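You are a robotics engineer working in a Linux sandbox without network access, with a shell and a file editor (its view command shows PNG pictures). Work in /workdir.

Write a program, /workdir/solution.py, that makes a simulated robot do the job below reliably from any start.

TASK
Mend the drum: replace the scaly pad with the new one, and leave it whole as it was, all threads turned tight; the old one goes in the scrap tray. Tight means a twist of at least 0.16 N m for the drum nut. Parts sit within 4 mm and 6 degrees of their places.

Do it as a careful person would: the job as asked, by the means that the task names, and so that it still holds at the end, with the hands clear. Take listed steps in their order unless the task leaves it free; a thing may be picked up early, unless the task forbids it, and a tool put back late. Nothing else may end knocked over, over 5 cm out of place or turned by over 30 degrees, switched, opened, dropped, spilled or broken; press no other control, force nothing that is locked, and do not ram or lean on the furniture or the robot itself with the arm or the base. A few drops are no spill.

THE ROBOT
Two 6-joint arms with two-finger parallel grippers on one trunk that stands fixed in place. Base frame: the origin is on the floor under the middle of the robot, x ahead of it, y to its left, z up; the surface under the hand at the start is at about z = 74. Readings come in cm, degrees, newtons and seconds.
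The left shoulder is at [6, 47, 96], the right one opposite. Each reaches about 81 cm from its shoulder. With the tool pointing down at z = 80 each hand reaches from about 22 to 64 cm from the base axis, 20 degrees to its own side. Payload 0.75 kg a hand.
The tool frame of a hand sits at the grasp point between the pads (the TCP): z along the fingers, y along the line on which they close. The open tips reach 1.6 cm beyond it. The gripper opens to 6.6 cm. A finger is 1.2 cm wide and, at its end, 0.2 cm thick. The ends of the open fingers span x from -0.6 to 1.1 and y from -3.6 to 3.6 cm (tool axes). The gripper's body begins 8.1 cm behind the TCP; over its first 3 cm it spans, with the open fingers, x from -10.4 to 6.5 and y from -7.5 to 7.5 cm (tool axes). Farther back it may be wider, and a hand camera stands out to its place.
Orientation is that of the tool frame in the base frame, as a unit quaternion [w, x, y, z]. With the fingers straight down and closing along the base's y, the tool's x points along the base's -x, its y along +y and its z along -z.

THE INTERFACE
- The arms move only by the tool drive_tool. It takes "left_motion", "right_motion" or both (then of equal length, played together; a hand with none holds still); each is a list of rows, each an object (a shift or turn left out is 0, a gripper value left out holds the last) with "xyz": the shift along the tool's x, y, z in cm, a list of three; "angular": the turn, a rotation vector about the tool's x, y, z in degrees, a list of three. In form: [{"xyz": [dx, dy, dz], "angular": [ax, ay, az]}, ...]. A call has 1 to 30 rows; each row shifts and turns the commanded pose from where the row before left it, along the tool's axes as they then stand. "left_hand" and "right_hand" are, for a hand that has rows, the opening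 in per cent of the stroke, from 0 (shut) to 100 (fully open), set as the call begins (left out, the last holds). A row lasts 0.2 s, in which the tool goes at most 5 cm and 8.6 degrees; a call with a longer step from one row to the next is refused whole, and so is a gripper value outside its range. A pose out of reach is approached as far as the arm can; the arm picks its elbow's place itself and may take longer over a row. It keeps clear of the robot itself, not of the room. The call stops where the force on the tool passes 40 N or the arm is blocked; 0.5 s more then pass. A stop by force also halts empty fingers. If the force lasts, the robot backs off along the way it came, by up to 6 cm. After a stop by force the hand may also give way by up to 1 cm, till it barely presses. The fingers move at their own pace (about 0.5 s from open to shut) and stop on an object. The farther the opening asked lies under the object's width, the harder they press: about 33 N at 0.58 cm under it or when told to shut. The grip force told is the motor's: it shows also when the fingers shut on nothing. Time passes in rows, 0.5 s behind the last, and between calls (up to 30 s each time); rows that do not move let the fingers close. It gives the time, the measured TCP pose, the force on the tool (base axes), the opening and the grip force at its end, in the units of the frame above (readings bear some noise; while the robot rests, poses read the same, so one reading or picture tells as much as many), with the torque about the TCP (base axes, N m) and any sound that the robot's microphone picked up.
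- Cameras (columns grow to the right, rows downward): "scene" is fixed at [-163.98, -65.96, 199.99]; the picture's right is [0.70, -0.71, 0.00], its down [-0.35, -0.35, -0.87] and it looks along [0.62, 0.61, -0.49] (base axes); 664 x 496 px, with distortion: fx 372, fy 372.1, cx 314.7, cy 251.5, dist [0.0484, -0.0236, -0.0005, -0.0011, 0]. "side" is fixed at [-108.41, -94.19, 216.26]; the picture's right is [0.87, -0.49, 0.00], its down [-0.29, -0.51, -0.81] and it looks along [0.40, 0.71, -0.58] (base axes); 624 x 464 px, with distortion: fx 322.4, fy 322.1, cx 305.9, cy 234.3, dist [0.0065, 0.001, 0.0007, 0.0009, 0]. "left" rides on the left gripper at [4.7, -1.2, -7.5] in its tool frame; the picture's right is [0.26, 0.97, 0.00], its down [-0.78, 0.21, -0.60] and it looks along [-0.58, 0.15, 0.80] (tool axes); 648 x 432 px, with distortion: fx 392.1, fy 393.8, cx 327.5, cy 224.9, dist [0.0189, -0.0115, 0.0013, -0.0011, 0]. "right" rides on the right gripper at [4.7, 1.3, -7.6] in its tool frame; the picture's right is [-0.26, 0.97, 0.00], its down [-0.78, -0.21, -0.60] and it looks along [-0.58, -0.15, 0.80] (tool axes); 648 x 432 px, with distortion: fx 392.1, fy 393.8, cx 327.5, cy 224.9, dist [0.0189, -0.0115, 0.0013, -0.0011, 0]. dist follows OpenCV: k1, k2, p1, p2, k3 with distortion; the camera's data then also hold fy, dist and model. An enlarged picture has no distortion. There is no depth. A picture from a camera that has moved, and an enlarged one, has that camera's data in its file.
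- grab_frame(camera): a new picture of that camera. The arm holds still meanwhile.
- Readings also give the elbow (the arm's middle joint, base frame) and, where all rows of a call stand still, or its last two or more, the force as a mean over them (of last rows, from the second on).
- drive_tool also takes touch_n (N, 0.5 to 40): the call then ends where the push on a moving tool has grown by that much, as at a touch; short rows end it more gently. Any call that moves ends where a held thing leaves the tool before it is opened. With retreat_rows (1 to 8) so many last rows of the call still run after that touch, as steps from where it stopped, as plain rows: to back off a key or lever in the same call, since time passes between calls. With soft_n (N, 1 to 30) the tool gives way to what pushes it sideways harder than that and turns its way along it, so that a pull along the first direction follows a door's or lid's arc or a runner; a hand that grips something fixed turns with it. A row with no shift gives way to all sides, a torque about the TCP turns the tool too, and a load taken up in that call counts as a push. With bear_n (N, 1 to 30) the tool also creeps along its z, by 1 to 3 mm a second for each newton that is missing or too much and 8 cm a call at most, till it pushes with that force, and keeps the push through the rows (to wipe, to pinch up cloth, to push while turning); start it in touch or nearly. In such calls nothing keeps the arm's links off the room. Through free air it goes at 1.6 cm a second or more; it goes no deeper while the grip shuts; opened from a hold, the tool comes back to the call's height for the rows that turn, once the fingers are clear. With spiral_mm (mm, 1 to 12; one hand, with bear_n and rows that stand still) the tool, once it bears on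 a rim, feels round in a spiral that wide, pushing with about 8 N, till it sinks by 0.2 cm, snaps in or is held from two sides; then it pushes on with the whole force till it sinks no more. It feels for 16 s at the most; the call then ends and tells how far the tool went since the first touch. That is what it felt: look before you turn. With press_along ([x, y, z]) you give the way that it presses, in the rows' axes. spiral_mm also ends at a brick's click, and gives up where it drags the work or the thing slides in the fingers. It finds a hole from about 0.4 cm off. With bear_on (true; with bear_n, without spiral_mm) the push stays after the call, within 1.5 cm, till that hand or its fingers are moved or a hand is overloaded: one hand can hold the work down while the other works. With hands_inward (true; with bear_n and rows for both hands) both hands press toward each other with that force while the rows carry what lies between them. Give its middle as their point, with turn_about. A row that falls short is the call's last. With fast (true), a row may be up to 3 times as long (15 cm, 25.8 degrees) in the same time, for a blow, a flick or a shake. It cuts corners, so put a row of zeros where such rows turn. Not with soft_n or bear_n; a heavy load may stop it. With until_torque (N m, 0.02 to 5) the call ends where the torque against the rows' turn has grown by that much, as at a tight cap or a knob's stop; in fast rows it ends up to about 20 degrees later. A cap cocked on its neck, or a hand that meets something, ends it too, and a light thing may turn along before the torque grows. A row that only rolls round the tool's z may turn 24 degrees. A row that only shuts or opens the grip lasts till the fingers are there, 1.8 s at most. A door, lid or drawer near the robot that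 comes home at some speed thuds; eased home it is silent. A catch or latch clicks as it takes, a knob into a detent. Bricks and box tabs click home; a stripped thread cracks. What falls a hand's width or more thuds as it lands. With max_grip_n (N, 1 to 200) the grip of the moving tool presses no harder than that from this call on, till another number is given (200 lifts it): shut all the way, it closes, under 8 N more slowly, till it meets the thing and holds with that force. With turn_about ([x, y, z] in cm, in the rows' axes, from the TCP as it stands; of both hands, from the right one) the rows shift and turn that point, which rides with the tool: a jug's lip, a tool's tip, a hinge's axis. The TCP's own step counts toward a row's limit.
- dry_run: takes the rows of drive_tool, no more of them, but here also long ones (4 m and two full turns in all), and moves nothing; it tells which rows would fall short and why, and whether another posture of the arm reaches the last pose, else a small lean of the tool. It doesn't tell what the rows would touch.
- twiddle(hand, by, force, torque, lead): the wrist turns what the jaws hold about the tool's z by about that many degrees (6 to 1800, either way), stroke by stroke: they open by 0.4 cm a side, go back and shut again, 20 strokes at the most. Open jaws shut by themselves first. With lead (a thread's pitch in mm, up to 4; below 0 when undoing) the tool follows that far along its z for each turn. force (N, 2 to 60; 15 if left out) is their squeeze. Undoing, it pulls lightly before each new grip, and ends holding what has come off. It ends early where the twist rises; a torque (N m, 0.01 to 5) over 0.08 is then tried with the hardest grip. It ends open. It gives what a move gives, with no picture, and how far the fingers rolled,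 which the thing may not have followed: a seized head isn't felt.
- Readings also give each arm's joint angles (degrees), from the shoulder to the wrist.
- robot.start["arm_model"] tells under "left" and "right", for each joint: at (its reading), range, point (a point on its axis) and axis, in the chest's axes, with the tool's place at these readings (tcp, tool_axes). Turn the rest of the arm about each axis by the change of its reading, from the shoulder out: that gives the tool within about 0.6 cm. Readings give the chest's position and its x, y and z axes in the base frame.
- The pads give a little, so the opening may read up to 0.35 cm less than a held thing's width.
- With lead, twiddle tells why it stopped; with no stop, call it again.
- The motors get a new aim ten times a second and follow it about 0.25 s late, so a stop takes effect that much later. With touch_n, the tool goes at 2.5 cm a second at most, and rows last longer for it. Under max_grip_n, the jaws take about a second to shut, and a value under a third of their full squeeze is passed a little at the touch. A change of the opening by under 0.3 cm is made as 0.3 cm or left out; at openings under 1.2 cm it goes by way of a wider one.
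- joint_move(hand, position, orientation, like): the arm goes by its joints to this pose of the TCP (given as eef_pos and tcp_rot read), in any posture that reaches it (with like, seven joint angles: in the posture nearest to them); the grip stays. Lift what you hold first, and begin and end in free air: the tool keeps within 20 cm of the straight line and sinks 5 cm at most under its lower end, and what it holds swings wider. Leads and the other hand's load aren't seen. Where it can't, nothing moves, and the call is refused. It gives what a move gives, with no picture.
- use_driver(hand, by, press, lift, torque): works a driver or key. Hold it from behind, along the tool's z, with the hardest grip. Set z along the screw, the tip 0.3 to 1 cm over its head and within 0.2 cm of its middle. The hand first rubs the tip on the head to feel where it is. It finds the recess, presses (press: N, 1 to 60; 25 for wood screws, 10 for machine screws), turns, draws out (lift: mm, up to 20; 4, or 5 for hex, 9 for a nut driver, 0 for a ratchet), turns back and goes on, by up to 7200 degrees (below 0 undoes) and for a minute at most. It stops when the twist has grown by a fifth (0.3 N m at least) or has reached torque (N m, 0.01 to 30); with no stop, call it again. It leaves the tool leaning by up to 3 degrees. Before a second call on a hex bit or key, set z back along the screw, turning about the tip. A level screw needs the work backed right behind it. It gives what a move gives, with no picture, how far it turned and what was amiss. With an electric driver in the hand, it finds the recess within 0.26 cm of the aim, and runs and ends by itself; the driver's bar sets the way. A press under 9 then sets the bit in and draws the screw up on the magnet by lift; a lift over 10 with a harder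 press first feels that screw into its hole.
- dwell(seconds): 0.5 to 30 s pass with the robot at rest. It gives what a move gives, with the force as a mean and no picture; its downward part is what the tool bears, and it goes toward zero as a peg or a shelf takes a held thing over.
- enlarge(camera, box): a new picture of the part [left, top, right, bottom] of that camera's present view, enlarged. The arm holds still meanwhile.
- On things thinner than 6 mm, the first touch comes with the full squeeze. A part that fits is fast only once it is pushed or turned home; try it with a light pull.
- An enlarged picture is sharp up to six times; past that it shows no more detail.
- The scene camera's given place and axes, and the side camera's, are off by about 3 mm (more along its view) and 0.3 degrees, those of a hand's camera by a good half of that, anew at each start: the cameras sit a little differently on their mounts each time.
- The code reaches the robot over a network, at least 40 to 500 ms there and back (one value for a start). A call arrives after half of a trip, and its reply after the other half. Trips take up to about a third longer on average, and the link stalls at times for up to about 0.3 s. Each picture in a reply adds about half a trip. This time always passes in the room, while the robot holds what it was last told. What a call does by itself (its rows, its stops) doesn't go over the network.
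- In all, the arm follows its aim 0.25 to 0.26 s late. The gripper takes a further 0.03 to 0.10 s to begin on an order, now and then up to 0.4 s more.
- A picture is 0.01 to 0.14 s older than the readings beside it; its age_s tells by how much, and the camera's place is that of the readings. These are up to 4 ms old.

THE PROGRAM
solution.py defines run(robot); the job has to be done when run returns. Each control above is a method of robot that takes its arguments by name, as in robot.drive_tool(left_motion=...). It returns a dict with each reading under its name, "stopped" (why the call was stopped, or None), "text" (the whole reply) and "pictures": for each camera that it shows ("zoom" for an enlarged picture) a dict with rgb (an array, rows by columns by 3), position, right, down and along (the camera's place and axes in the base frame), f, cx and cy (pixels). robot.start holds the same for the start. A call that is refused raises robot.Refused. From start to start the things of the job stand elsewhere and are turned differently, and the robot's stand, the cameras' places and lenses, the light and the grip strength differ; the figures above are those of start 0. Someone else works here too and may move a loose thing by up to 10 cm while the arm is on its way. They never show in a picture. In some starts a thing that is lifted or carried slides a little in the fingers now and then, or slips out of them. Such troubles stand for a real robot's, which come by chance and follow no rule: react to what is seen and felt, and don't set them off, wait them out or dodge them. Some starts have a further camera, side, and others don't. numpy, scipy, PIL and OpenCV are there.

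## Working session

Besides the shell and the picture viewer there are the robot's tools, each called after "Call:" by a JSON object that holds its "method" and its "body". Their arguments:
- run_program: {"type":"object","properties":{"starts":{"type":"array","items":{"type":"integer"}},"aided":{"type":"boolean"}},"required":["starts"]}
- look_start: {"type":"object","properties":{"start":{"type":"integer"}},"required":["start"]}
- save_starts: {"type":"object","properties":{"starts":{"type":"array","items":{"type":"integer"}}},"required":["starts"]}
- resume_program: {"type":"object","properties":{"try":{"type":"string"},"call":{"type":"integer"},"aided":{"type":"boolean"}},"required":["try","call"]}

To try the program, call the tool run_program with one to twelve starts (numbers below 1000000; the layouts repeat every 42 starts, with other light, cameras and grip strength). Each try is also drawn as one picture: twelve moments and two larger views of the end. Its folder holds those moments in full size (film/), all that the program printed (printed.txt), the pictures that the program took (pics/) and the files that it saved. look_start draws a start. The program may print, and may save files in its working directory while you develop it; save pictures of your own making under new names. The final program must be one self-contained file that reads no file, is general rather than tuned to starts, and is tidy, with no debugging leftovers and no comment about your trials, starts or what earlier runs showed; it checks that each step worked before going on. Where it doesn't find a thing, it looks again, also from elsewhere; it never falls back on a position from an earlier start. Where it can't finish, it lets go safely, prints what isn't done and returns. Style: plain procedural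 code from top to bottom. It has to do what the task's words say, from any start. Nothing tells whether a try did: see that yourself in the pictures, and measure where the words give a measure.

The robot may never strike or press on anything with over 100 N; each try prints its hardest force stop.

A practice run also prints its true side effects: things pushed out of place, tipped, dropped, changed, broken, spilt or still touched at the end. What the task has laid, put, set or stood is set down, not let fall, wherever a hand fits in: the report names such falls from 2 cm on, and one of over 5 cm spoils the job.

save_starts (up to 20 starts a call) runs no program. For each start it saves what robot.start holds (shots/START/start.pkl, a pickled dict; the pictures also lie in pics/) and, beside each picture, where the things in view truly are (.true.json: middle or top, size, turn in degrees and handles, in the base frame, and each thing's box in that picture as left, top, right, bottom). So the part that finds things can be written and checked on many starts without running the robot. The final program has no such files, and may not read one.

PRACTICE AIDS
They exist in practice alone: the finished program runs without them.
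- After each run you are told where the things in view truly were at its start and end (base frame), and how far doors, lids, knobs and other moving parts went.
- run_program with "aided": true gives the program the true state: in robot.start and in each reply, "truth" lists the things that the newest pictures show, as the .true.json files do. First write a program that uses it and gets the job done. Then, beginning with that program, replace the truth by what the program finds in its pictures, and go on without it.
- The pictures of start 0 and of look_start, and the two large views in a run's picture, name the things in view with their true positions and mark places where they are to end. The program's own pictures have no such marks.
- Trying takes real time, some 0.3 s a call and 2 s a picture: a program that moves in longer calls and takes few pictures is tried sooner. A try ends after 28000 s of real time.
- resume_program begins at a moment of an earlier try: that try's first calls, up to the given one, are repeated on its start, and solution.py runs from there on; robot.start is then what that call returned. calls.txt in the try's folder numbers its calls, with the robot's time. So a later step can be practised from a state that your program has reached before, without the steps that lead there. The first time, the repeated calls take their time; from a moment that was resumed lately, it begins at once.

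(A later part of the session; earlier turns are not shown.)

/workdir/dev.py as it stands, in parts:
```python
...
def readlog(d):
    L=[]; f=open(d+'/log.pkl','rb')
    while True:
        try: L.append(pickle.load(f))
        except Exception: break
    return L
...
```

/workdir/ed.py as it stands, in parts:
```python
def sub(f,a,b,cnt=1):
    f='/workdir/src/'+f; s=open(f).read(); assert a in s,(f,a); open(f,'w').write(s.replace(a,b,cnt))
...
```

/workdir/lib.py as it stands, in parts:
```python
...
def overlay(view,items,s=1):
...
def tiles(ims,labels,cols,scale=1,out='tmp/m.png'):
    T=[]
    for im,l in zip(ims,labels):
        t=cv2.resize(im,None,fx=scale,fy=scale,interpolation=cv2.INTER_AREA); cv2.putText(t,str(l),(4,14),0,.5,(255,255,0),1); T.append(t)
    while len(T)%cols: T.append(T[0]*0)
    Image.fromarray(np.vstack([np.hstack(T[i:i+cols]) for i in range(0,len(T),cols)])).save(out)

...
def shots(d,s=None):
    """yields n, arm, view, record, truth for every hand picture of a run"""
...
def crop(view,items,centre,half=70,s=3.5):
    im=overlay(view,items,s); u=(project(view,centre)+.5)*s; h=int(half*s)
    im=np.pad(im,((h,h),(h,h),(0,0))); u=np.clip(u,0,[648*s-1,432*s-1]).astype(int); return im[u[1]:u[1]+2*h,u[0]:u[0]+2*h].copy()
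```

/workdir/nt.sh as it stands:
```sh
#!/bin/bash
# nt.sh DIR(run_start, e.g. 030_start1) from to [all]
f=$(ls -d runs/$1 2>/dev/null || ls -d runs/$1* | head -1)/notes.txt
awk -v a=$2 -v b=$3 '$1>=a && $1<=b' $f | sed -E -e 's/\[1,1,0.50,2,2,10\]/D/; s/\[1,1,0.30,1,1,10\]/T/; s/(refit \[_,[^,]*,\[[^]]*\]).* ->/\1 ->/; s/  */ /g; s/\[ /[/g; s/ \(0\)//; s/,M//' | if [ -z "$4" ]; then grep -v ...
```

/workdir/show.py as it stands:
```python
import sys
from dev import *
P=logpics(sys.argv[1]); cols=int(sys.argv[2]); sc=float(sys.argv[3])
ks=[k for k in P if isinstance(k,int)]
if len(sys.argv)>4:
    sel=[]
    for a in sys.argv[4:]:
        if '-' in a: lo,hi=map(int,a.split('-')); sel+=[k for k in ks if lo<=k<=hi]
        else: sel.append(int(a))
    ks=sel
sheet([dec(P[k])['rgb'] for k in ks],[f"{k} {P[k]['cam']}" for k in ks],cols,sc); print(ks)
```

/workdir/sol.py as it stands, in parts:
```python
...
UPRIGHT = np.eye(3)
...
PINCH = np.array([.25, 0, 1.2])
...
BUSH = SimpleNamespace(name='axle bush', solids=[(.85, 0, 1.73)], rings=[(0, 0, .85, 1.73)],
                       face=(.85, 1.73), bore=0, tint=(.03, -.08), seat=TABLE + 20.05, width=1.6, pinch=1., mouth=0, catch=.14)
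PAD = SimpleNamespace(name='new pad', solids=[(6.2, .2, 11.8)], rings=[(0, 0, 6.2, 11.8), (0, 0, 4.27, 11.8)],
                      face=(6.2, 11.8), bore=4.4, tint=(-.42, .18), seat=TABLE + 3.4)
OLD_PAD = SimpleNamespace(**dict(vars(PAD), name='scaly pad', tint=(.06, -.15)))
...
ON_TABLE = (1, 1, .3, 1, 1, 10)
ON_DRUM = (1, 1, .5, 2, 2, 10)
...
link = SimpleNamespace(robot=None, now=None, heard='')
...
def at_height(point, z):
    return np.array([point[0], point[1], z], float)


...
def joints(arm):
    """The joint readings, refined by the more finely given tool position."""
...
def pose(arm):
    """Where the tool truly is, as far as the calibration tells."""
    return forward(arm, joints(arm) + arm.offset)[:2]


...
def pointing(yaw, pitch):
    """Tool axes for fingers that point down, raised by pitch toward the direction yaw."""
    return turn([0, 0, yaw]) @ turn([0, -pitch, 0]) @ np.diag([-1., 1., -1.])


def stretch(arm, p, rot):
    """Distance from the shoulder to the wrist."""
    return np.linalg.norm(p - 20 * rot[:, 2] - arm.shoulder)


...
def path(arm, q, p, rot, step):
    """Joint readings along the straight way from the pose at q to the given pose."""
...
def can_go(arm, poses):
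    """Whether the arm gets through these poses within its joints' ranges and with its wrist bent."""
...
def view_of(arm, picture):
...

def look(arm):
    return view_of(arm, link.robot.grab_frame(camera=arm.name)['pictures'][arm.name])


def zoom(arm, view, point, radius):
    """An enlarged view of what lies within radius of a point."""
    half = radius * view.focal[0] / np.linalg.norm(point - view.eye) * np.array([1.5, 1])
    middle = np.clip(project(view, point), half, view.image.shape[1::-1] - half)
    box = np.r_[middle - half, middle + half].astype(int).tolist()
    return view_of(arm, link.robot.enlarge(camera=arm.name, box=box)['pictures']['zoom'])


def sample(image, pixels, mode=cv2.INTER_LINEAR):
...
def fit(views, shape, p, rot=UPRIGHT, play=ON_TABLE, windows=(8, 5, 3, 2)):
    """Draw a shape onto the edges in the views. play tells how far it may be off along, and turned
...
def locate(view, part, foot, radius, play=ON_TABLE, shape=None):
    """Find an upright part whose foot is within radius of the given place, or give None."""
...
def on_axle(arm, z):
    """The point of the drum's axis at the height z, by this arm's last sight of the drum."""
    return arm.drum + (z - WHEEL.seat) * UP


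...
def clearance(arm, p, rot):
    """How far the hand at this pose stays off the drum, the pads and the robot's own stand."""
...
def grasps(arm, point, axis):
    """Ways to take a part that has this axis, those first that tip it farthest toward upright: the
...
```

```bash
cd /workdir && ./nt.sh 042_start39 270 520 | grep -v "> slide\|slide ->\| ease \|> raise\|raise_pad ->" | head -70
```

```text
 273 428.3 set_down -> None (17) 
 273 428.3 park -> None (35) 
 277 435.1 find_tray -> [36.43 -22.39 75.6 ] (2) 
 279 437.7 locate [_,scaly pad,[36.44 4.01 77.41],13,D] -> <[36.43 3.92 77.42] t[-0.1 0. ] seen 1.00 sup 0.88> scaly pad [36.5, 4.0, 83.4] t0
 279 437.7 see_pad -> M (2) 
 284 447.9 pinch_pad -> True (5) 
 305 481.0 dive [right,2.50] -> False (8) [40.46 -26.07 87.86] load 2.4
 310 488.4 stand_pad -> None (17) 
 313 491.4 locate [_,scaly pad,[35.97 -23.3 75.7 ],13,D] -> <[36.62 -22.99 75.77] t[-0.5 -0.2] seen 1.00 sup 0.93> scaly pad [36.5, -23.1, 81.6] t0
 313 491.4 see_pad -> M (3) 
 313 491.4 scrap_pad -> None (38) 
 316 495.1 locate [_,new pad,[39.05 24.71 74.98],13,D] -> <[38.08 23.84 74.86] t[0.2 -0.4] seen 1.00 sup 0.97> new pad [37.9, 23.4, 81.2] t0
 316 495.1 see_pad -> M (2) 
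 320 500.6 refit [_,new pad,[38.08 23.84 74.86] -> None new pad [37.9, 23.4, 81.2] t0
 320 500.6 pinch_pad -> False (4) 
 323 504.9 locate [_,new pad,[38.08 23.84 74.86],13,D] -> <[38.24 23.44 75.04] t[-0.1 0.1] seen 1.00 sup 0.95> new pad [37.9, 23.4, 81.2] t0
 323 504.9 see_pad -> M (3) 
 327 510.6 refit [_,new pad,[38.24 23.44 75.04] -> None new pad [37.9, 23.4, 81.2] t0
 327 510.6 pinch_pad -> False (4) 
 330 514.7 locate [_,new pad,[38.24 23.44 75.04],13,D] -> <[38.2 23.48 74.99] t[-0. 0.] seen 1.00 sup 0.97> new pad [37.9, 23.4, 81.2] t0
 330 514.7 see_pad -> M (3) 
 334 520.1 refit [_,new pad,[38.2 23.48 74.99] -> None new pad [37.9, 23.4, 81.2] t0
 334 520.1 pinch_pad -> False (4) 
 337 524.3 locate [_,new pad,[38.2 23.48 74.99],13,D] -> <[38.25 23.45 74.98] t[-0.1 0. ] seen 1.00 sup 0.97> new pad [37.9, 23.4, 81.2] t0
 337 524.3 see_pad -> M (3) 
 341 529.6 refit [_,new pad,[38.25 23.45 74.98] -> None new pad [37.9, 23.4, 81.2] t0
 341 529.6 pinch_pad -> False (4) 
 344 533.8 locate [_,new pad,[38.25 23.45 74.98],13,D] -> <[38.2 23.45 75.02] t[-0. 0.] seen 1.00 sup 0.97> new pad [37.9, 23.4, 81.2] t0
 344 533.8 see_pad -> M (3) 
 348 539.3 refit [_,new pad,[38.2 23.45 75.02] -> None new pad [37.9, 23.4, 81.2] t0
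 348 539.3 pinch_pad -> False (4) 
 351 543.5 locate [_,new pad,[38.2 23.45 75.02],13,D] -> <[38.21 23.44 75. ] t[-0. 0.] seen 1.00 sup 0.97> new pad [37.9, 23.4, 81.2] t0
 351 543.5 see_pad -> M (3) 
 355 548.8 refit [_,new pad,[38.21 23.44 75. ] -> None new pad [37.9, 23.4, 81.2] t0
 355 548.8 pinch_pad -> False (4) 
 358 552.9 locate [_,new pad,[38.21 23.44 75. ],13,D] -> <[38.21 23.46 75.01] t[-0. 0.] seen 1.00 sup 0.97> new pad [37.9, 23.4, 81.2] t0
 358 552.9 see_pad -> M (3) 
 362 558.4 refit [_,new pad,[38.21 23.46 75.01] -> None new pad [37.9, 23.4, 81.2] t0
 362 558.4 pinch_pad -> False (4) 
 365 562.6 locate [_,new pad,[38.21 23.46 75.01],13,D] -> <[38.19 23.49 75. ] t[-0. -0.] seen 1.00 sup 0.95> new pad [37.9, 23.4, 81.2] t0
 365 562.6 see_pad -> M (3) 
 369 568.1 refit [_,new pad,[38.19 23.49 75. ] -> None new pad [37.9, 23.4, 81.2] t0
 369 568.1 pinch_pad -> False (4) 
 369 568.1 x fit_pad Trouble('the new pad does not go onto the cage')
 371 572.5 free_hand -> None (2) 
 373 574.4 locate [_,new pad,[38.19 23.49 75. ],13,D] -> <[38.2 23.45 74.99] t[-0. -0.] seen 1.00 sup 0.97> new pad [37.9, 23.4, 81.2] t0
 373 574.4 see_pad -> M (2) 
 377 579.8 refit [_,new pad,[38.2 23.45 74.99] -> None new pad [37.9, 23.4, 81.2] t0
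 377 579.8 pinch_pad -> False (4) 
 380 584.0 locate [_,new pad,[38.2 23.45 74.99],13,D] -> <[38.17 23.47 74.99] t[0. -0.] seen 1.00 sup 0.96> new pad [37.9, 23.4, 81.2] t0
 380 584.0 see_pad -> M (3) 
 384 589.6 refit [_,new pad,[38.17 23.47 74.99] -> None new pad [37.9, 23.4, 81.2] t0
 384 589.6 pinch_pad -> False (4) 
 387 593.8 locate [_,new pad,[38.17 23.47 74.99],13,D] -> <[38.25 23.42 74.99] t[-0.1 0. ] seen 1.00 sup 0.96> new pad [37.9, 23.4, 81.2] t0
 387 593.8 see_pad -> M (3) 
 391 599.4 refit [_,new pad,[38.25 23.42 74.99] -> None new pad [37.9, 23.4, 81.2] t0
 391 599.4 pinch_pad -> False (4) 
 394 603.5 locate [_,new pad,[38.25 23.42 74.99],13,D] -> <[38.18 23.44 75. ] t[-0. 0.] seen 1.00 sup 0.96> new pad [37.9, 23.4, 81.2] t0
 394 603.5 see_pad -> M (3) 
 398 608.9 refit [_,new pad,[38.18 23.44 75. ] -> None new pad [37.9, 23.4, 81.2] t0
 398 608.9 pinch_pad -> False (4) 
 401 613.1 locate [_,new pad,[38.18 23.44 75. ],13,D] -> <[38.19 23.44 74.99] t[-0. 0.] seen 1.00 sup 0.97> new pad [37.9, 23.4, 81.2] t0
 401 613.1 see_pad -> M (3) 
 406 620.0 refit [_,new pad,[38.19 23.44 74.99] -> <[37.7 23.15 75.05] t[0.2 2.4] seen 0.18 sup 0.56> new pad [37.9, 23.4, 81.2] t0
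 411 628.5 pinch_pad -> True (10) 
 423 650.0 settle [left,[40.05 7.6 97.82],0.15,0.50,2] -> False (2) miss [-0.27 -0.17 -0.23] [0.3 0.1 -0.3]
 435 665.7 dive [left,1.50] -> False (4) [39.98 7.65 89.44] load 3.1
 441 674.0 slip_on -> None (25) 
 444 677.0 locate [_,new pad,[36.15 4.13 77.28],13,D] -> <[36.11 3.85 77.56] t[1.8 0.4] seen 1.00 sup 0.84> new pad [36.4, 3.9, 83.4] t0
 444 677.0 see_pad -> M (3) 
```

```bash
cd /workdir && cat > tmp/v1.py <<'E'
import sys; sys.path.insert(0,'/workdir')
from lib import *
ims=[];lab=[]
for d,ns in (('runs/042_start39',(320,327)),('runs/042_start35',(293,302))):
    for n,arm,view,r,T in shots(d):
        if n in ns:
            t=T['new pad']; f=SimpleNamespace(p=np.array([*t['centre'][:2],t['foot_top_z'][0]])+[.2,0,-.2]*np.array(d.endswith('39')),rot=UPRIGHT)
            ims.append(overlay(view,[(PAD,f)])); lab.append((d[-7:],n))
tiles(ims,lab,2)
E
python3 tmp/v1.py
```

```text
(no output)
```

View /workdir/tmp/m.png

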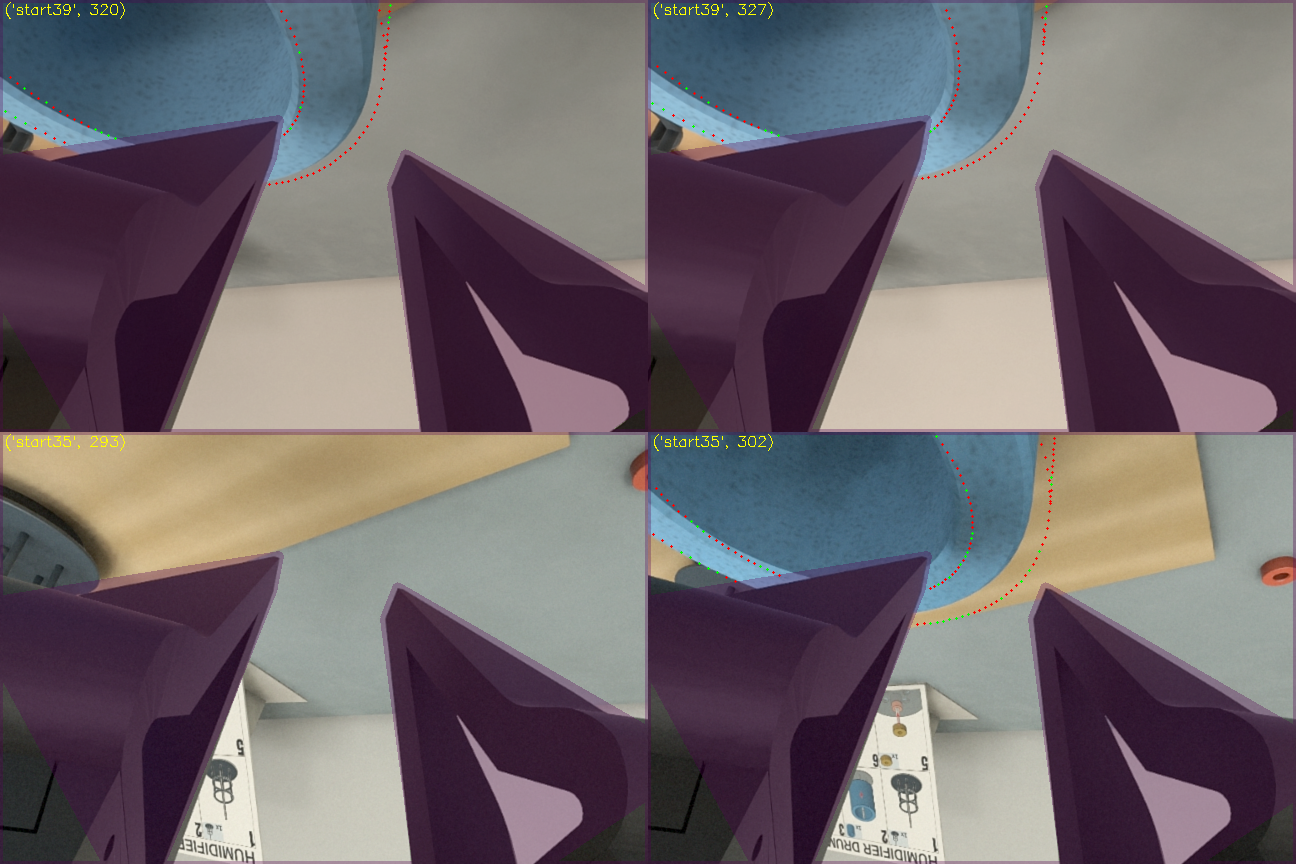

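```bash
cd /workdir && cat > tmp/v2.py <<'E'
import sys; sys.path.insert(0,'/workdir')
from lib import *
for d in sorted(glob.glob('runs/036*')+glob.glob('runs/042*')):
    L=readlog(d); out=[]; prev=None
    for i,(n,name,k,r) in enumerate(L):
        W=r['where']
        if 'slip_on' in W and 'slip_on' not in L[i-1][3]['where']:
            for j in (i-1,i,i+1):
                T={x['name']:x for x in L[j][3].get('truth') or []}; t=T.get('new pad'); c=T.get('drum cage')
                out.append('%s t%s low %.1f f%.1f'%(t['centre'][2],t['tilt'],t['foot_top_z'][0],L[j][3]['left_grip_force']) if t else '-')
                if j==i and c: out.append('cage %s'%c['centre'])
    print(d[5:],*out,sep=' | ')
E
python3 tmp/v2.py
```

```text
036_start11
036_start21
036_start23
036_start24
036_start25
036_start26
036_start27
036_start28
036_start29
036_start30
036_start31
036_start32
042_start142 | 103.3 t1 low 97.1 f0.9 | 103.4 t1 low 97.3 f0.8 | cage [36.5, -1.0, 85.5] | 94.9 t0 low 88.8 f1.3
042_start143 | 103.2 t6 low 96.5 f0.9 | 102.7 t7 low 95.9 f0.9 | cage [41.5, -6.0, 85.5] | 94.4 t7 low 87.6 f1.2
042_start144 | 103.6 t2 low 97.4 f2.4 | 103.5 t3 low 97.1 f1.9 | cage [41.5, 4.0, 85.5] | 95.0 t2 low 88.8 f1.0
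042_start145 | 102.8 t9 low 95.6 f1.7 | 101.8 t10 low 94.4 f2.1 | cage [41.5, 4.0, 85.5] | 94.0 t10 low 86.5 f1.3
042_start146 | 103.7 t5 low 96.9 f0.6 | 103.2 t5 low 96.5 f1.2 | cage [41.5, -6.0, 85.5] | 94.7 t5 low 88.1 f1.6
042_start33 | 103.4 t1 low 97.3 f1.9 | 103.3 t2 low 97.1 f1.6 | cage [36.5, -6.1, 85.5] | 94.6 t1 low 88.5 f1.1
042_start34 | 103.7 t1 low 97.5 f2.1 | 103.0 t2 low 96.7 f1.4 | cage [36.5, -1.0, 85.5] | 94.9 t2 low 88.7 f1.3
042_start35 | 102.6 t5 low 95.8 f1.9 | 101.7 t25 low 93.0 f2.4 | cage [36.5, 9.0, 85.5] | 95.8 t45 low 86.6 f4.8
042_start36 | 103.7 t2 low 97.4 f0.6 | 102.8 t2 low 96.5 f1.6 | cage [36.5, -1.0, 85.5] | 94.9 t2 low 88.7 f2.1
042_start37 | 103.4 t0 low 97.3 f0.9 | 103.6 t1 low 97.5 f1.6 | cage [41.5, 4.0, 85.5] | 94.9 t0 low 88.8 f0.9
042_start38 | 103.4 t2 low 97.2 f1.8 | 103.2 t1 low 97.0 f1.6 | cage [36.5, -6.0, 85.5] | 95.1 t2 low 88.8 f1.6
042_start39 | 103.8 t3 low 97.3 f0.9 | 103.3 t4 low 96.7 f1.0 | cage [36.5, 4.0, 85.5] | 94.9 t4 low 88.4 f1.5
```

```bash
cd /workdir && ls runs | sed 's/_.*//' | sort | uniq -c | tr '\n' ' '; echo; python3 ev.py 02 03 042 2>&1 | grep -v "JUMP.*tilt 0 tcp" | grep "DROP\|SLIDE" | cut -c1-175 | head -70
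```

```text
      1 003       2 004       1 005       1 006       1 007       1 008       1 009       4 010       1 011       1 012       1 013       1 014       1 015       1 016       1 017       1 018       1 019       1 020       1 021       1 022       6 023       1 024       1 025       2 026       1 027       2 028       2 029       6 030       1 031       8 032       1 033       7 034      12 035      12 036       1 037       1 038      10 039       6 040       5 041      12 042 
029_start0 SLIDE new pad 349 [0.03 0.69 1.13] tilt 6 4 ['fit_pad', 'slide', 'settle']
030_start2 SLIDE new pad 303 [0.35 0.8  0.93] tilt 7 2 ['fit_pad', 'slide', 'settle']
030_start2 DROP drum nut 583 [36.6 -5.9 93.2] [36.7 -5.8 93.2] tilt 1 ['tighten', 'roll'] stopped in row 2 (right hand): the torque grew by the amount asked; the commanded pos
030_start2 DROP thrust collar 585 [37.  -5.7 92.1] [37.1 -5.4 92.1] tilt 3 ['tighten', 'roll'] stopped in row 1 (right hand): the held thing left the tool; the commanded pose 
030_start4 DROP scaly pad 240 [36.6  4.1 84.7] [36.5  3.9 83.4] tilt 0 ['scrap_pad', 'slide', 'settle'] None
032_start10 DROP thrust collar 199 [ 39.4  50.1 100.3] [39.  46.8 74.5] tilt 0 ['set_down', 'travel'] stopped in row 8 (left hand): the held thing left the tool; the commanded
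032_start11 SLIDE new pad 302 [0.96 1.09 0.87] tilt 0 12 ['fit_pad', 'travel']
032_start11 DROP drum nut 445 [ 36.  -60.5  78.9] [ 35.9 -56.8  75.4] tilt 90 ['put_on', 'thread_on', 'travel'] stopped in row 1 (right hand): the held thing left the tool; th
032_start7 DROP end wheel 242 [50.4 55.2 99.3] [50.8 55.5 75.5] tilt 1 ['set_down', 'travel'] stopped in row 7 (left hand): the held thing left the tool; the commanded pose is
032_start8 DROP drum nut 173 [41.6  4.1 95.9] [41.5  4.  93.9] tilt 0 ['lift_off', 'slide', 'travel'] stopped in row 2 (left hand): the held thing left the tool; the commanded
032_start9 DROP scaly pad 257 [36.6 -0.9 94.3] [38.4 -2.7 91.1] tilt 23 ['scrap_pad', 'travel'] stopped in row 6 (right hand): the held thing left the tool; the commanded pose
034_start10 SLIDE axle bush 85 [-0.08  0.33 -0.02] tilt 0 1 ['park', 'pick_up', 'travel']
034_start10 DROP drum nut 177 [41.5  3.9 94.9] [41.5  4.  93.9] tilt 0 ['lift_off', 'slide', 'travel'] stopped in row 2 (left hand): the held thing left the tool; the commande
034_start10 DROP drum nut 192 [41.5  4.1 93.9] [41.5  3.5 94. ] tilt 2 ['park', 'unscrew', 'roll'] stopped in row 7 (left hand): the held thing left the tool; the commanded po
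034_start10 SLIDE new pad 393 [0.2  0.88 1.07] tilt 7 3 ['fit_pad', 'slide', 'settle']
034_start11 DROP drum nut 127 [36.4 -1.1 93.9] [37.  -0.8 94. ] tilt 2 ['park', 'unscrew', 'roll'] stopped in row 7 (right hand): the held thing left the tool; the commanded p
034_start12 SLIDE axle bush 52 [ 0.29 -0.32  0.01] tilt 0 2 ['park', 'pick_up', 'travel']
034_start13 SLIDE new pad 343 [0.46 0.74 0.85] tilt 7 3 ['fit_pad', 'slide', 'settle']
034_start7 DROP drum nut 182 [41.5  4.  93.9] [41.7  3.4 94. ] tilt 2 ['park', 'unscrew', 'roll'] stopped in row 7 (left hand): the held thing left the tool; the commanded pos
034_start8 DROP drum nut 494 [41.5  4.  93.9] [41.5  3.4 94. ] tilt 2 ['mount', 'unscrew', 'roll'] stopped in row 6 (left hand): the held thing left the tool; the commanded po
035_start10 SLIDE new pad 316 [0.21 1.11 1.26] tilt 7 5 ['fit_pad', 'slide', 'settle']
035_start11 DROP drum nut 137 [36.5 -1.  93.9] [37.2 -0.4 94. ] tilt 2 ['park', 'unscrew', 'roll'] stopped in row 8 (right hand): the held thing left the tool; the commanded p
035_start18 DROP drum nut 150 [41.5  4.  93.9] [42.   3.2 94.1] tilt 2 ['park', 'unscrew', 'roll'] stopped in row 8 (left hand): the held thing left the tool; the commanded po
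035_start21 DROP thrust collar 184 [ 38.6  48.4 100.4] [38.7 48.3 74.7] tilt 0 ['park', 'set_down', 'travel'] stopped in row 4 (left hand): the held thing left the tool; the c
035_start22 SLIDE new pad 307 [0.47 0.88 1.02] tilt 7 4 ['fit_pad', 'slide', 'settle']
035_start8 DROP drum nut 165 [41.5  4.  93.9] [41.4  3.4 94. ] tilt 2 ['park', 'unscrew', 'roll'] stopped in row 6 (left hand): the held thing left the tool; the commanded pos
035_start8 SLIDE scaly pad 311 [ 0.36 -0.85  0.99] tilt 2 11 ['scrap_pad', 'travel']
036_start11 DROP drum nut 452 [ 36.  -60.4  79. ] [ 56.5 -46.5  75.7] tilt 103 ['put_on', 'thread_on', 'travel'] stopped in row 6 (right hand): the held thing left the tool; t
036_start11 SLIDE drum nut 497 [-0.18  0.83 -0.18] tilt 66 20 ['pick_up', 'turn_over', 'travel']
036_start23 DROP drum nut 162 [41.5  4.  93.9] [41.5  3.7 94. ] tilt 1 ['park', 'unscrew', 'roll'] stopped in row 6 (left hand): the held thing left the tool; the commanded po
036_start23 DROP end wheel 377 [49.8 57.5 75.4] [49.7 57.1 75.4] tilt 0 ['mount', 'pick_up', 'travel'] stopped in row 6 (left hand): the held thing left the tool; the commande
036_start26 DROP drum nut 140 [46.5  9.  93.9] [46.6  8.6 94. ] tilt 1 ['park', 'unscrew', 'roll'] stopped in row 6 (left hand): the held thing left the tool; the commanded po
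036_start26 SLIDE new pad 346 [0.52 1.08 1.06] tilt 8 4 ['fit_pad', 'slide', 'travel']
036_start27 DROP end wheel 368 [49.9 54.  75.4] [49.9 54.1 75.4] tilt 0 ['mount', 'pick_up', 'travel'] stopped in row 6 (left hand): the held thing left the tool; the commande
036_start28 DROP drum nut 145 [36.5 -1.  93.9] [36.5  0.  94.1] tilt 3 ['park', 'unscrew', 'roll'] stopped in row 9 (right hand): the held thing left the tool; the commanded p
036_start30 DROP drum nut 144 [41.5  4.  93.9] [41.5  3.6 94. ] tilt 1 ['park', 'unscrew', 'roll'] stopped in row 7 (left hand): the held thing left the tool; the commanded po
036_start32 DROP thrust collar 196 [ 39.1 -52.   99.9] [ 39.2 -52.   74.5] tilt 0 ['park', 'set_down', 'travel'] stopped in row 8 (right hand): the held thing left the tool; t
039_start0 SLIDE axle bush 76 [-0.16 -0.05 -0.28] tilt 1 35 ['park', 'set_down', 'travel']
039_start2 SLIDE new pad 330 [0.34 0.85 1.03] tilt 7 3 ['slip_on', 'slide', 'settle']
039_start33 SLIDE drum nut 479 [-0.19  0.13 -0.27] tilt 1 18 ['put_on', 'thread_on', 'travel']
042_start142 SLIDE new pad 339 [0.21 0.88 1.08] tilt 6 4 ['slip_on', 'slide', 'settle']
042_start145 DROP end wheel 248 [48.7 56.9 99.3] [49.1 57.7 75.5] tilt 0 ['park', 'set_down', 'travel'] stopped in row 4 (left hand): the held thing left the tool; the command
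042_start145 SLIDE new pad 351 [-0.17  0.89  1.26] tilt 6 5 ['slip_on', 'slide', 'settle']
042_start145 DROP end wheel 378 [48.4 56.9 75.4] [48.6 56.9 75.4] tilt 0 ['mount', 'pick_up', 'travel'] stopped in row 6 (left hand): the held thing left the tool; the command
042_start145 SLIDE end wheel 393 [ 0.12 -0.12  0.69] tilt 1 1 ['put_on', 'thread_on', 'travel']
042_start33 DROP thrust collar 402 [ 37.9 -51.1  78.8] [ 37.7 -51.3  74.5] tilt 0 ['put_on', 'thread_on', 'travel'] stopped in row 6 (right hand): the held thing left the tool
042_start35 SLIDE new pad 312 [ 2.79  0.7  -0.63] tilt 5 25 ['fit_pad', 'slip_on', 'travel']
042_start35 SLIDE new pad 313 [ 1.62  0.31 -3.13] tilt 25 45 ['fit_pad', 'slip_on', 'travel']
042_start35 SLIDE new pad 317 [ 1.19  1.77 -0.45] tilt 42 53 ['slip_on', 'slide', 'travel']
042_start35 DROP new pad 318 [33.7 15.6 91.7] [34.9 22.3 82.4] tilt 13 ['slip_on', 'slide', 'settle'] stopped in row 1 (left hand): the held thing left the tool; the commanded
042_start36 SLIDE new pad 326 [0.33 0.9  1.08] tilt 7 3 ['slip_on', 'slide', 'settle']
042_start36 SLIDE axle bush 661 [0.99 0.12 0.32] tilt 1 13 ['put_on', 'thread_on', 'travel']
042_start36 DROP axle bush 662 [ 32.1 -51.8 100.2] [ 26.3 -46.4  75.2] tilt 138 ['put_on', 'thread_on', 'travel'] stopped in row 1 (right hand): the held thing left the tool; 
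042_start37 DROP thrust collar 211 [ 38.2  48.9 100.4] [38.4 48.8 74.5] tilt 0 ['park', 'set_down', 'travel'] stopped in row 7 (left hand): the held thing left the tool; the c
```

```bash
cd /workdir && ./nt.sh 042_start36 655 700 all | grep -v travel | head -40; python3 - <<'E'
from lib import *
for n,arm,view,r,T in shots('runs/042_start36'):
    if n>662 and 'axle bush' in T: print(n,T['axle bush']); break
print(arm.limits, arm.points, arm.tcp)
E
```

```text
 657 880.4 settle [right,[33.25 -52.18 76.21],0.08,0.12,8] -> False (8) miss [-0.02 -0.14 -0.14] [-0.5 -0.1 0.1]
 658 881.8 grip [right,0] -> 1.58 (1) 32.60
 658 881.8 pinch -> None (9) 
 660 883.6 refit [_,axle bush,[33.33 -52.23 78.21] -> <[33.35 -52.23 78.25] t[-0.7 0. ] seen 0.50 sup 0.70> axle bush [33.0, -52.3, 79.2] t1
 660 883.6 see_held [right,_] -> None [0.39 0. 2.01] [-10. -0.5]
 660 883.6 pick_up -> None (18) 
 660 883.6 > put_on [right,94.05]
 660 883.6 > thread_on [right]
 662 886.1 !! ['heard: thud', 'stopped in row 1 (right hand): the held thing left the tool; the commanded pose is now the measured one']
 662 886.9 x thread_on Trouble('the axle bush slipped out of the fingers')
 662 886.9 x put_on Trouble('the axle bush slipped out of the fingers')
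 662 886.9 x mount Trouble('the axle bush slipped out of the fingers')
 662 886.9 > free_hand [right]
 663 887.7 free_hand -> None (1) 
 663 887.7 > mount [right,axle bush]
 663 887.7 > pick_up [right,axle bush]
 663 887.7 > hunt [right,axle bush]
 665 889.0 > examine [right,axle bush,[25.69 -47.25 75. ],[74.00,75.20]]
 674 896.1 examine -> <[26.29 -46.81 75.48] t[-48.2 -31. ] seen 1.00 sup 0.73> (9) 
 674 896.1 hunt -> <[26.29 -46.81 75.48] t[-48.2 -31. ] seen 1.00 sup 0.73> (11) 
 674 896.1 > rescue [right,axle bush,<[26.29 -46.81 75.48] t[-48.2 -31. ] seen 1.00 sup 0.73>]
 674 896.1 > choose_places [right,[axle bush],8]
 678 901.8 choose_places -> None (4) 
 679 904.0 x rescue Trouble('the axle bush lies where it cannot be gripped')
 679 904.0 x pick_up Trouble('the axle bush lies where it cannot be gripped')
 679 904.0 x mount Trouble('the axle bush lies where it cannot be gripped')
 679 904.0 > free_hand [right]
 680 905.4 grip [right,4.59] -> 4.59 (1) 0.10
 681 907.6 free_hand -> None (2) 
 681 907.6 > mount [right,axle bush]
 681 907.6 > pick_up [right,axle bush]
 681 907.6 > hunt [right,axle bush]
 683 908.9 > examine [right,axle bush,[25.93 -47.17 75. ],[74.00,75.20]]
 692 915.3 examine -> <[26.54 -46.81 75. ] t[-47.6 -31.9] seen 1.00 sup 0.70> (9) 
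 692 915.3 hunt -> <[26.54 -46.81 75. ] t[-47.6 -31.9] seen 1.00 sup 0.70> (11) 
 692 915.3 > rescue [right,axle bush,<[26.54 -46.81 75. ] t[-47.6 -31.9] seen 1.00 sup 0.70>]
 692 915.3 > choose_places [right,[axle bush],8]
 696 921.1 choose_places -> None (4) 
 697 923.3 x rescue Trouble('the axle bush lies where it cannot be gripped')
 697 923.3 x pick_up Trouble('the axle bush lies where it cannot be gripped')
665 {'name': 'axle bush', 'centre': [25.5, -47.3, 74.9], 'size': [1.7, 1.7, 1.9], 'yaw': -59.0, 'tilt': 90, 'foot_top_z': [73.8, 75.9]}
[[-175.  175.]
 [-104.   70.]
 [   2.  178.]
 [-175.  175.]
 [-105.  126.]
 [-175.  175.]] [[  6.   -47.    91.19]
 [  6.   -47.    95.99]
 [ 12.62 -35.41 123.51]
 [ 22.42 -18.26 126.66]
 [ 27.32  -9.69 128.24]
 [ 27.2   -9.88 117.77]] [ 27.1  -10.05 108.27]
```

```bash
cd /workdir && python3 show.py runs/042_start36 3 .66 663-690; ls runs/042_start36/film
```

```text
[665, 667, 668, 670, 671, 673, 674, 676, 678, 683, 685, 686, 688, 689]
00_0s.png
01_38s.png
02_74s.png
03_111s.png
04_159s.png
05_225s.png
06_345s.png
07_477s.png
08_619s.png
09_724s.png
10_847s.png
11_970s.png
```

View /workdir/tmp/m.png

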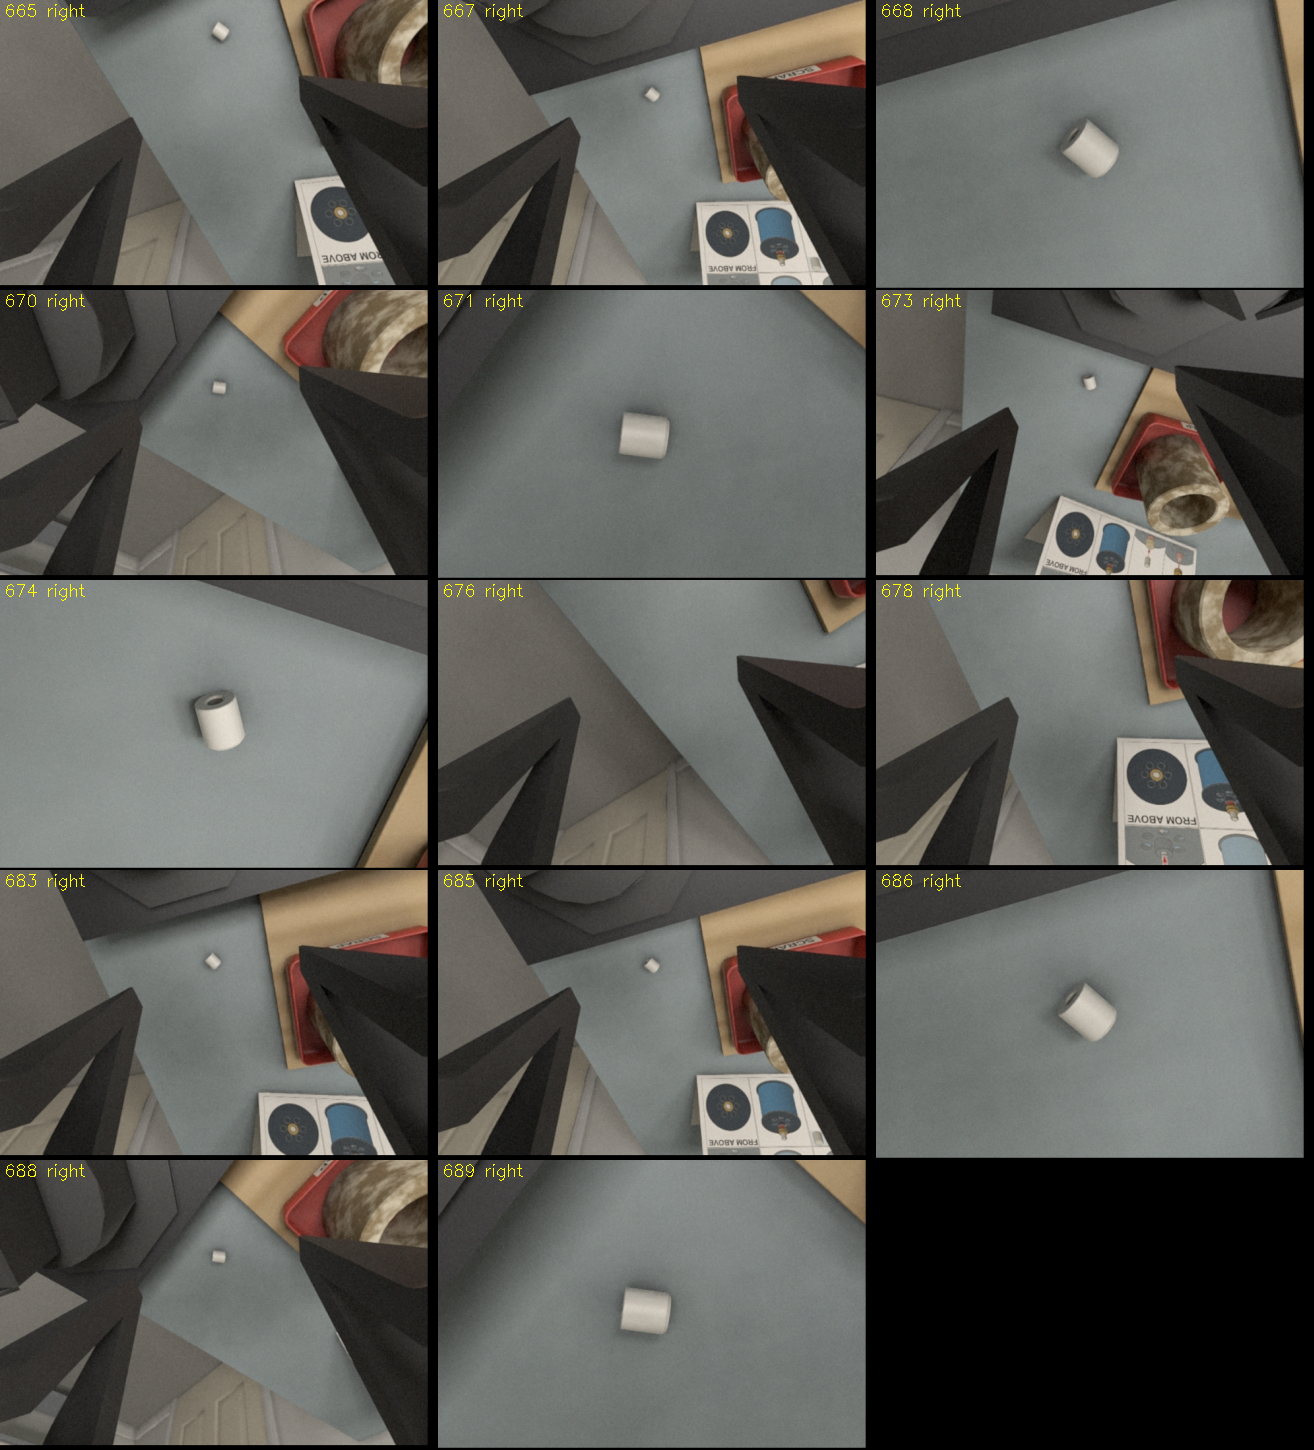

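```bash
cd /workdir && cat > tmp/v1.py <<'E'
import sys; sys.path.insert(0,'/workdir')
from lib import *
ims=[];lab=[]
for d in ('runs/042_start36','runs/042_start37'):
  k=0
  for n,arm,view,r,T in shots(d):
    W=r['where']
    if 'axle bush' in T and n<662 and (('pick_up' in W and T['axle bush']['centre'][2]<80 and n>560) or ('see_on_axle' in W and n<70) or ('set_down' in W and n<120)):
        c=np.array(T['axle bush']['centre']); 
        if np.linalg.norm(c-view.eye)<20 and k<4: ims.append(crop(view,[],c,50,3)); lab.append(n); k+=1
tiles(ims,lab,4)
E
python3 tmp/v1.py
cat > tmp/r1.py <<'E'
import sys; sys.path.insert(0,'/workdir')
from lib import *
for n,arm,view,r,T in shots('runs/042_start36'):
    if n==678: break
L=readlog('runs/042_start36'); link.now=L[679][3]
PAD.place=on_axle(arm,PAD.seat); OLD_PAD.place=np.array([36,-27.5,75.6]); BUSH.home=np.array([36,-53,74.])
axis=np.array([-.84,-.54,0]); point=np.array([26.29,-46.81,75.])+.86*axis
start=pose(arm); print(start[0])
for yaw,first,last in grasps(arm,point,axis)+[(np.degrees(np.arctan2(axis[1],axis[0]))+s,p,p) for s in (90,-90) for p in (0,-20,-35,20,35)]:
    take=pointing(yaw,first); p,back=point-take@PINCH,-take[:,2]
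    to=[start,(at_height(p+7*back,start[0][2]),take),(p+7*back,take),(p+2.5*back,take),(p,take)]
    q=joints(arm); qs=[]
    for pp,rr in to: w=path(arm,q,pp,rr,3.); q=w[-1]; qs+=w
    qs=np.array(qs)
    print(round(yaw%360),first,last,'clear %.1f'%min(clearance(arm,*s) for s in to),'stretch',np.round([stretch(arm,*s) for s in to]),can_go(arm,to),qs.min(0).round(),qs.max(0).round())
E
python3 tmp/r1.py
```

```text
[ 25.99 -47.34  87.28]
213 -24 46 clear -7.9 stretch [23. 15. 13. 13. 13.] False [-35. -34. 148.   1.  21.   0.] [ -1.  11. 168. 120.  51.  92.]
33 28 -42 clear -4.4 stretch [23. 14. 12. 12. 13.] False [ -41.  -34.  148.    1.   26. -172.] [ -1.  13. 169. 122.  50.   0.]
213 -9 46 clear -5.6 stretch [23. 19. 17. 17. 17.] False [-11. -26. 148.   1.   9.   0.] [ -1.   7. 160.  42.  50. 132.]
33 13 -42 clear -2.7 stretch [23. 18. 16. 16. 16.] False [ -14.  -28.  148.    1.    9. -115.] [ -1.   7. 161.  74.  50.   0.]
213 0 0 clear -3.8 stretch [23. 22. 21. 20. 19.] False [ -2. -19. 148.   0.  18.   0.] [ -1.   8. 154.   1.  51. 146.]
33 0 0 clear -0.8 stretch [23. 23. 21. 20. 20.] False [ -1. -18. 147.   1.  18. -33.] [ -1.   9. 153.   1.  51.   0.]
213 25 25 clear -0.3 stretch [23. 31. 30. 28. 27.] False [ -1. -18. 129. -15.  46.   0.] [ 14.  20. 148.   1.  72. 168.]
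33 25 25 clear -4.1 stretch [23. 15. 13. 13. 13.] False [ -35.  -33.  148.    1.   22. -172.] [ -1.  11. 168. 120.  50.   0.]
213 -20 -20 clear -7.6 stretch [23. 16. 14. 13. 14.] False [-27. -33. 148.   1.  17.   0.] [ -1.   9. 166. 114.  51. 104.]
33 -20 -20 clear 1.6 stretch [23. 30. 29. 27. 26.] False [ -1. -18. 132. -12.  41. -18.] [ 10.  18. 148.   1.  68.   0.]
213 40 40 clear 2.2 stretch [23. 37. 36. 33. 32.] False [ -1. -18. 117. -21.  49.   0.] [ 20.  30. 148.   1.  86. 172.]
33 40 40 clear -6.9 stretch [23. 13. 11. 11. 12.] False [ -66.  -36.  148.    1.   40. -172.] [ -1.  25. 171. 120.  59.   0.]
303 0 0 clear -1.2 stretch [23. 23. 21. 20. 20.] False [ -2. -18. 147.   1.  18.   0.] [ -1.   9. 154.   1.  51.  56.]
303 -20 -20 clear 0.6 stretch [23. 28. 27. 25. 25.] False [-20. -18. 136.   1.  38.   0.] [ -1.  16. 148.  23.  65.  31.]
303 -35 -35 clear 1.8 stretch [23. 33. 32. 30. 29.] False [-27. -18. 126.   1.  50.   0.] [ -1.  25. 148.  26.  77.  22.]
303 20 20 clear -3.3 stretch [23. 19. 17. 17. 17.] False [ -1. -24. 148. -73.  21.   0.] [ 27.  10. 160.   1.  50. 149.]
303 35 35 clear -4.6 stretch [23. 19. 17. 17. 17.] False [ -1. -26. 148. -82.  36.   0.] [ 50.  19. 160.   1.  60. 172.]
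123 0 0 clear -3.1 stretch [23. 22. 21. 20. 19.] False [  -1.  -18.  148.    1.   18. -123.] [ -1.   8. 154.   1.  51.   0.]
123 -20 -20 clear -5.2 stretch [23. 19. 17. 17. 17.] False [ -1. -23. 147. -73.  21. -76.] [ 29.  11. 160.   1.  53.   0.]
123 -35 -35 clear -6.1 stretch [23. 19. 17. 17. 17.] False [ -1. -18. 147. -82.  36. -45.] [ 51.  20. 160.   1.  60.   0.]
123 20 20 clear -0.7 stretch [23. 28. 27. 25. 24.] False [ -19.  -18.  137.    1.   37. -157.] [ -1.  16. 148.  23.  64.   0.]
123 35 35 clear 1.3 stretch [23. 32. 31. 29. 28.] False [ -28.  -18.  127.    1.   49. -166.] [ -1.  24. 148.  26.  77.   0.]
```

View /workdir/tmp/m.png

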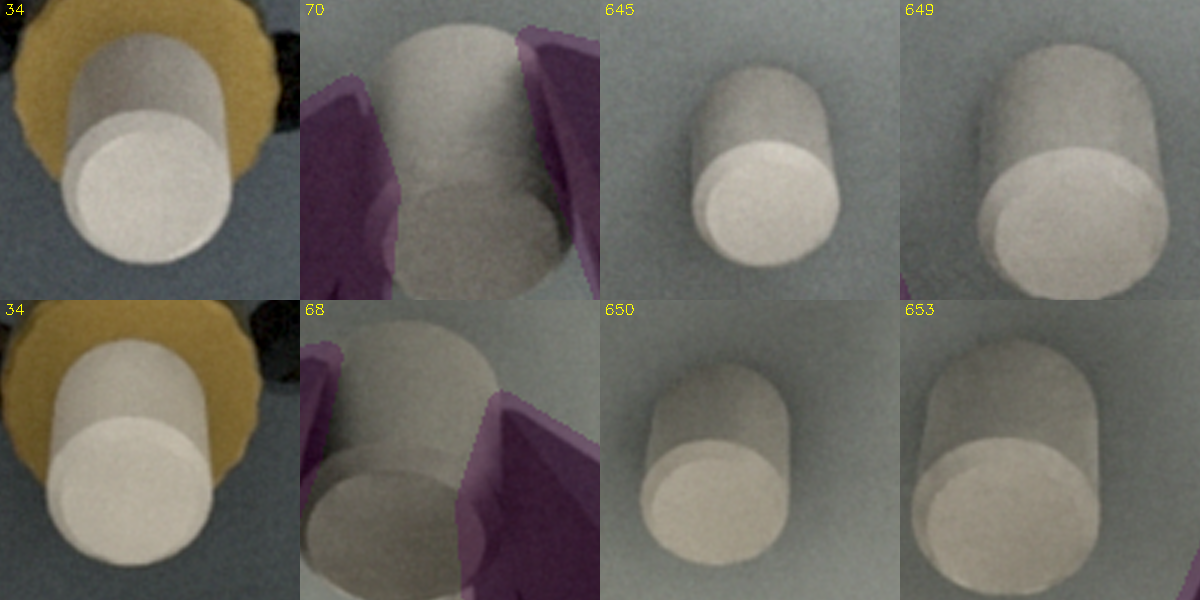

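```bash
cd /workdir && cp -r src old/src_042 && python3 - <<'E'
from ed import *
sub('c_eye',"""def look(arm):
    return view_of(arm, link.robot.grab_frame(camera=arm.name)['pictures'][arm.name])
""","""def look(arm):
    return view_of(arm, link.robot.grab_frame(camera=arm.name)['pictures'][arm.name])


def blurred(view):
    \"\"\"The view at a third of its size, for things that are too near to match their model to the pixel.\"\"\"
    small = SimpleNamespace(**vars(view))
    small.image = cv2.resize(view.image, None, fx=1 / 3, fy=1 / 3, interpolation=cv2.INTER_AREA)
    small.covered = np.uint8(cv2.resize(255 * view.covered, small.image.shape[1::-1], interpolation=cv2.INTER_AREA) > 0)
    small.focal, small.centre = view.focal / 3, (view.centre - 1) / 3
    return small
""")
E
cat ed.py; cat > tmp/v1.py <<'E'
import sys; sys.path.insert(0,'/workdir')
from lib import *
ims=[];lab=[]
for d in sorted(glob.glob('runs/042*')+glob.glob('runs/036*')):
  k=0; place=None
  for n,arm,view,r,T in shots(d):
    W=r['where']
    if 'fit_pad' in W and 'pinch_pad' not in W and 'new pad' in T and k<1:
        f=locate(view,PAD,np.array([*T['new pad']['centre'][:2],75.2]),13,ON_DRUM); place=f.p if f else place
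    if 'fit_pad' in W and 'pinch_pad' in W and k<1 and place is not None:
        k+=1; v=blurred(view); out=[]
        for sh in ([0,0,0],[1.5,0,0],[0,1.5,0],[0,-1.5,0],[-1.5,0,0],[3,3,0],[0,6,0]):
            f=fit([v],PAD,place+sh,UPRIGHT,ON_TABLE,(6,4,3,2)); out.append('%.2f'%f.support)
            if not any(sh): out.append('%s |'%(f.p-place))
        print(d[5:],n,*out)
E
python3 tmp/v1.py
```

```text
def sub(f,a,b,cnt=1):
    f='/workdir/src/'+f; s=open(f).read(); assert a in s,(f,a); open(f,'w').write(s.replace(a,b,cnt))
def between(f,a,b,new):
    f='/workdir/src/'+f; s=open(f).read(); i=s.index(a); j=s.index(b,i) if b else len(s); open(f,'w').write(s[:i]+new+s[j:])Traceback (most recent call last):
  File "<stdin>", line 2, in <module>
  File "/workdir/ed.py", line 2, in sub
    f='/workdir/src/'+f; s=open(f).read(); assert a in s,(f,a); open(f,'w').write(s.replace(a,b,cnt))
                           ~~~~^^^
FileNotFoundError: [Errno 2] No such file or directory: '/workdir/src/c_eye'
Traceback (most recent call last):
  File "/workdir/tmp/v1.py", line 11, in <module>
    k+=1; v=blurred(view); out=[]
            ^^^^^^^
NameError: name 'blurred' is not defined
```

```bash
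cd /workdir && sed -i "s#f='/workdir/src/'+f;#f='/workdir/src/'+f+('' if f.endswith('.py') else '.py');#" ed.py && python3 - <<'E'
from ed import *
sub('c_eye',"""def zoom(""","""def blurred(view):
    \"\"\"The view at a third of its size, for things that are too near to match their model to the pixel.\"\"\"
    small = SimpleNamespace(**vars(view))
    small.image = cv2.resize(view.image, None, fx=1 / 3, fy=1 / 3, interpolation=cv2.INTER_AREA)
    small.covered = np.uint8(cv2.resize(255 * view.covered, small.image.shape[1::-1], interpolation=cv2.INTER_AREA) > 0)
    small.focal, small.centre = view.focal / 3, (view.centre - 1) / 3
    return small


def zoom(""")
E
python3 tmp/v1.py
```

```text
042_start142 323 1.00 [-0.09 -0.18 -0.04] | 0.29 0.31 0.38 0.40 0.11 0.13
042_start143 335 0.87 [ 0.23 -0.23  0.09] | 0.32 0.44 0.55 0.56 0.15 0.28
042_start144 335 0.97 [ 0.04 -0.    0.1 ] | 0.35 0.33 0.50 0.49 0.08 0.23
042_start145 336 1.00 [-0.14  0.03  0.02] | 0.35 0.37 0.38 0.47 0.19 0.27
042_start146 313 0.91 [ 0.07 -0.36  0.07] | 0.37 0.39 0.59 0.47 0.22 0.25
042_start33 310 0.93 [-0.02 -0.18  0.14] | 0.36 0.46 0.42 0.41 0.17 0.24
042_start34 314 0.91 [ 0.19 -0.1   0.22] | 0.65 0.28 0.34 0.50 0.14 0.14
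042_start35 293 0.23 [-0.5  0.2 -0.1] | 0.15 0.24 0.12 0.42 0.09 0.20
042_start36 303 0.88 [-0.15 -0.17  0.09] | 0.33 0.44 0.41 0.45 0.15 0.26
042_start37 344 0.93 [ 0.1  -0.2   0.11] | 0.21 0.29 0.37 0.40 0.08 0.13
042_start38 309 0.80 [ 0.17 -0.32  0.24] | 0.22 0.41 0.47 0.41 0.18 0.21
042_start39 320 0.83 [-0.31 -0.62  0.14] | 0.33 0.37 0.63 0.53 0.12 0.26
```

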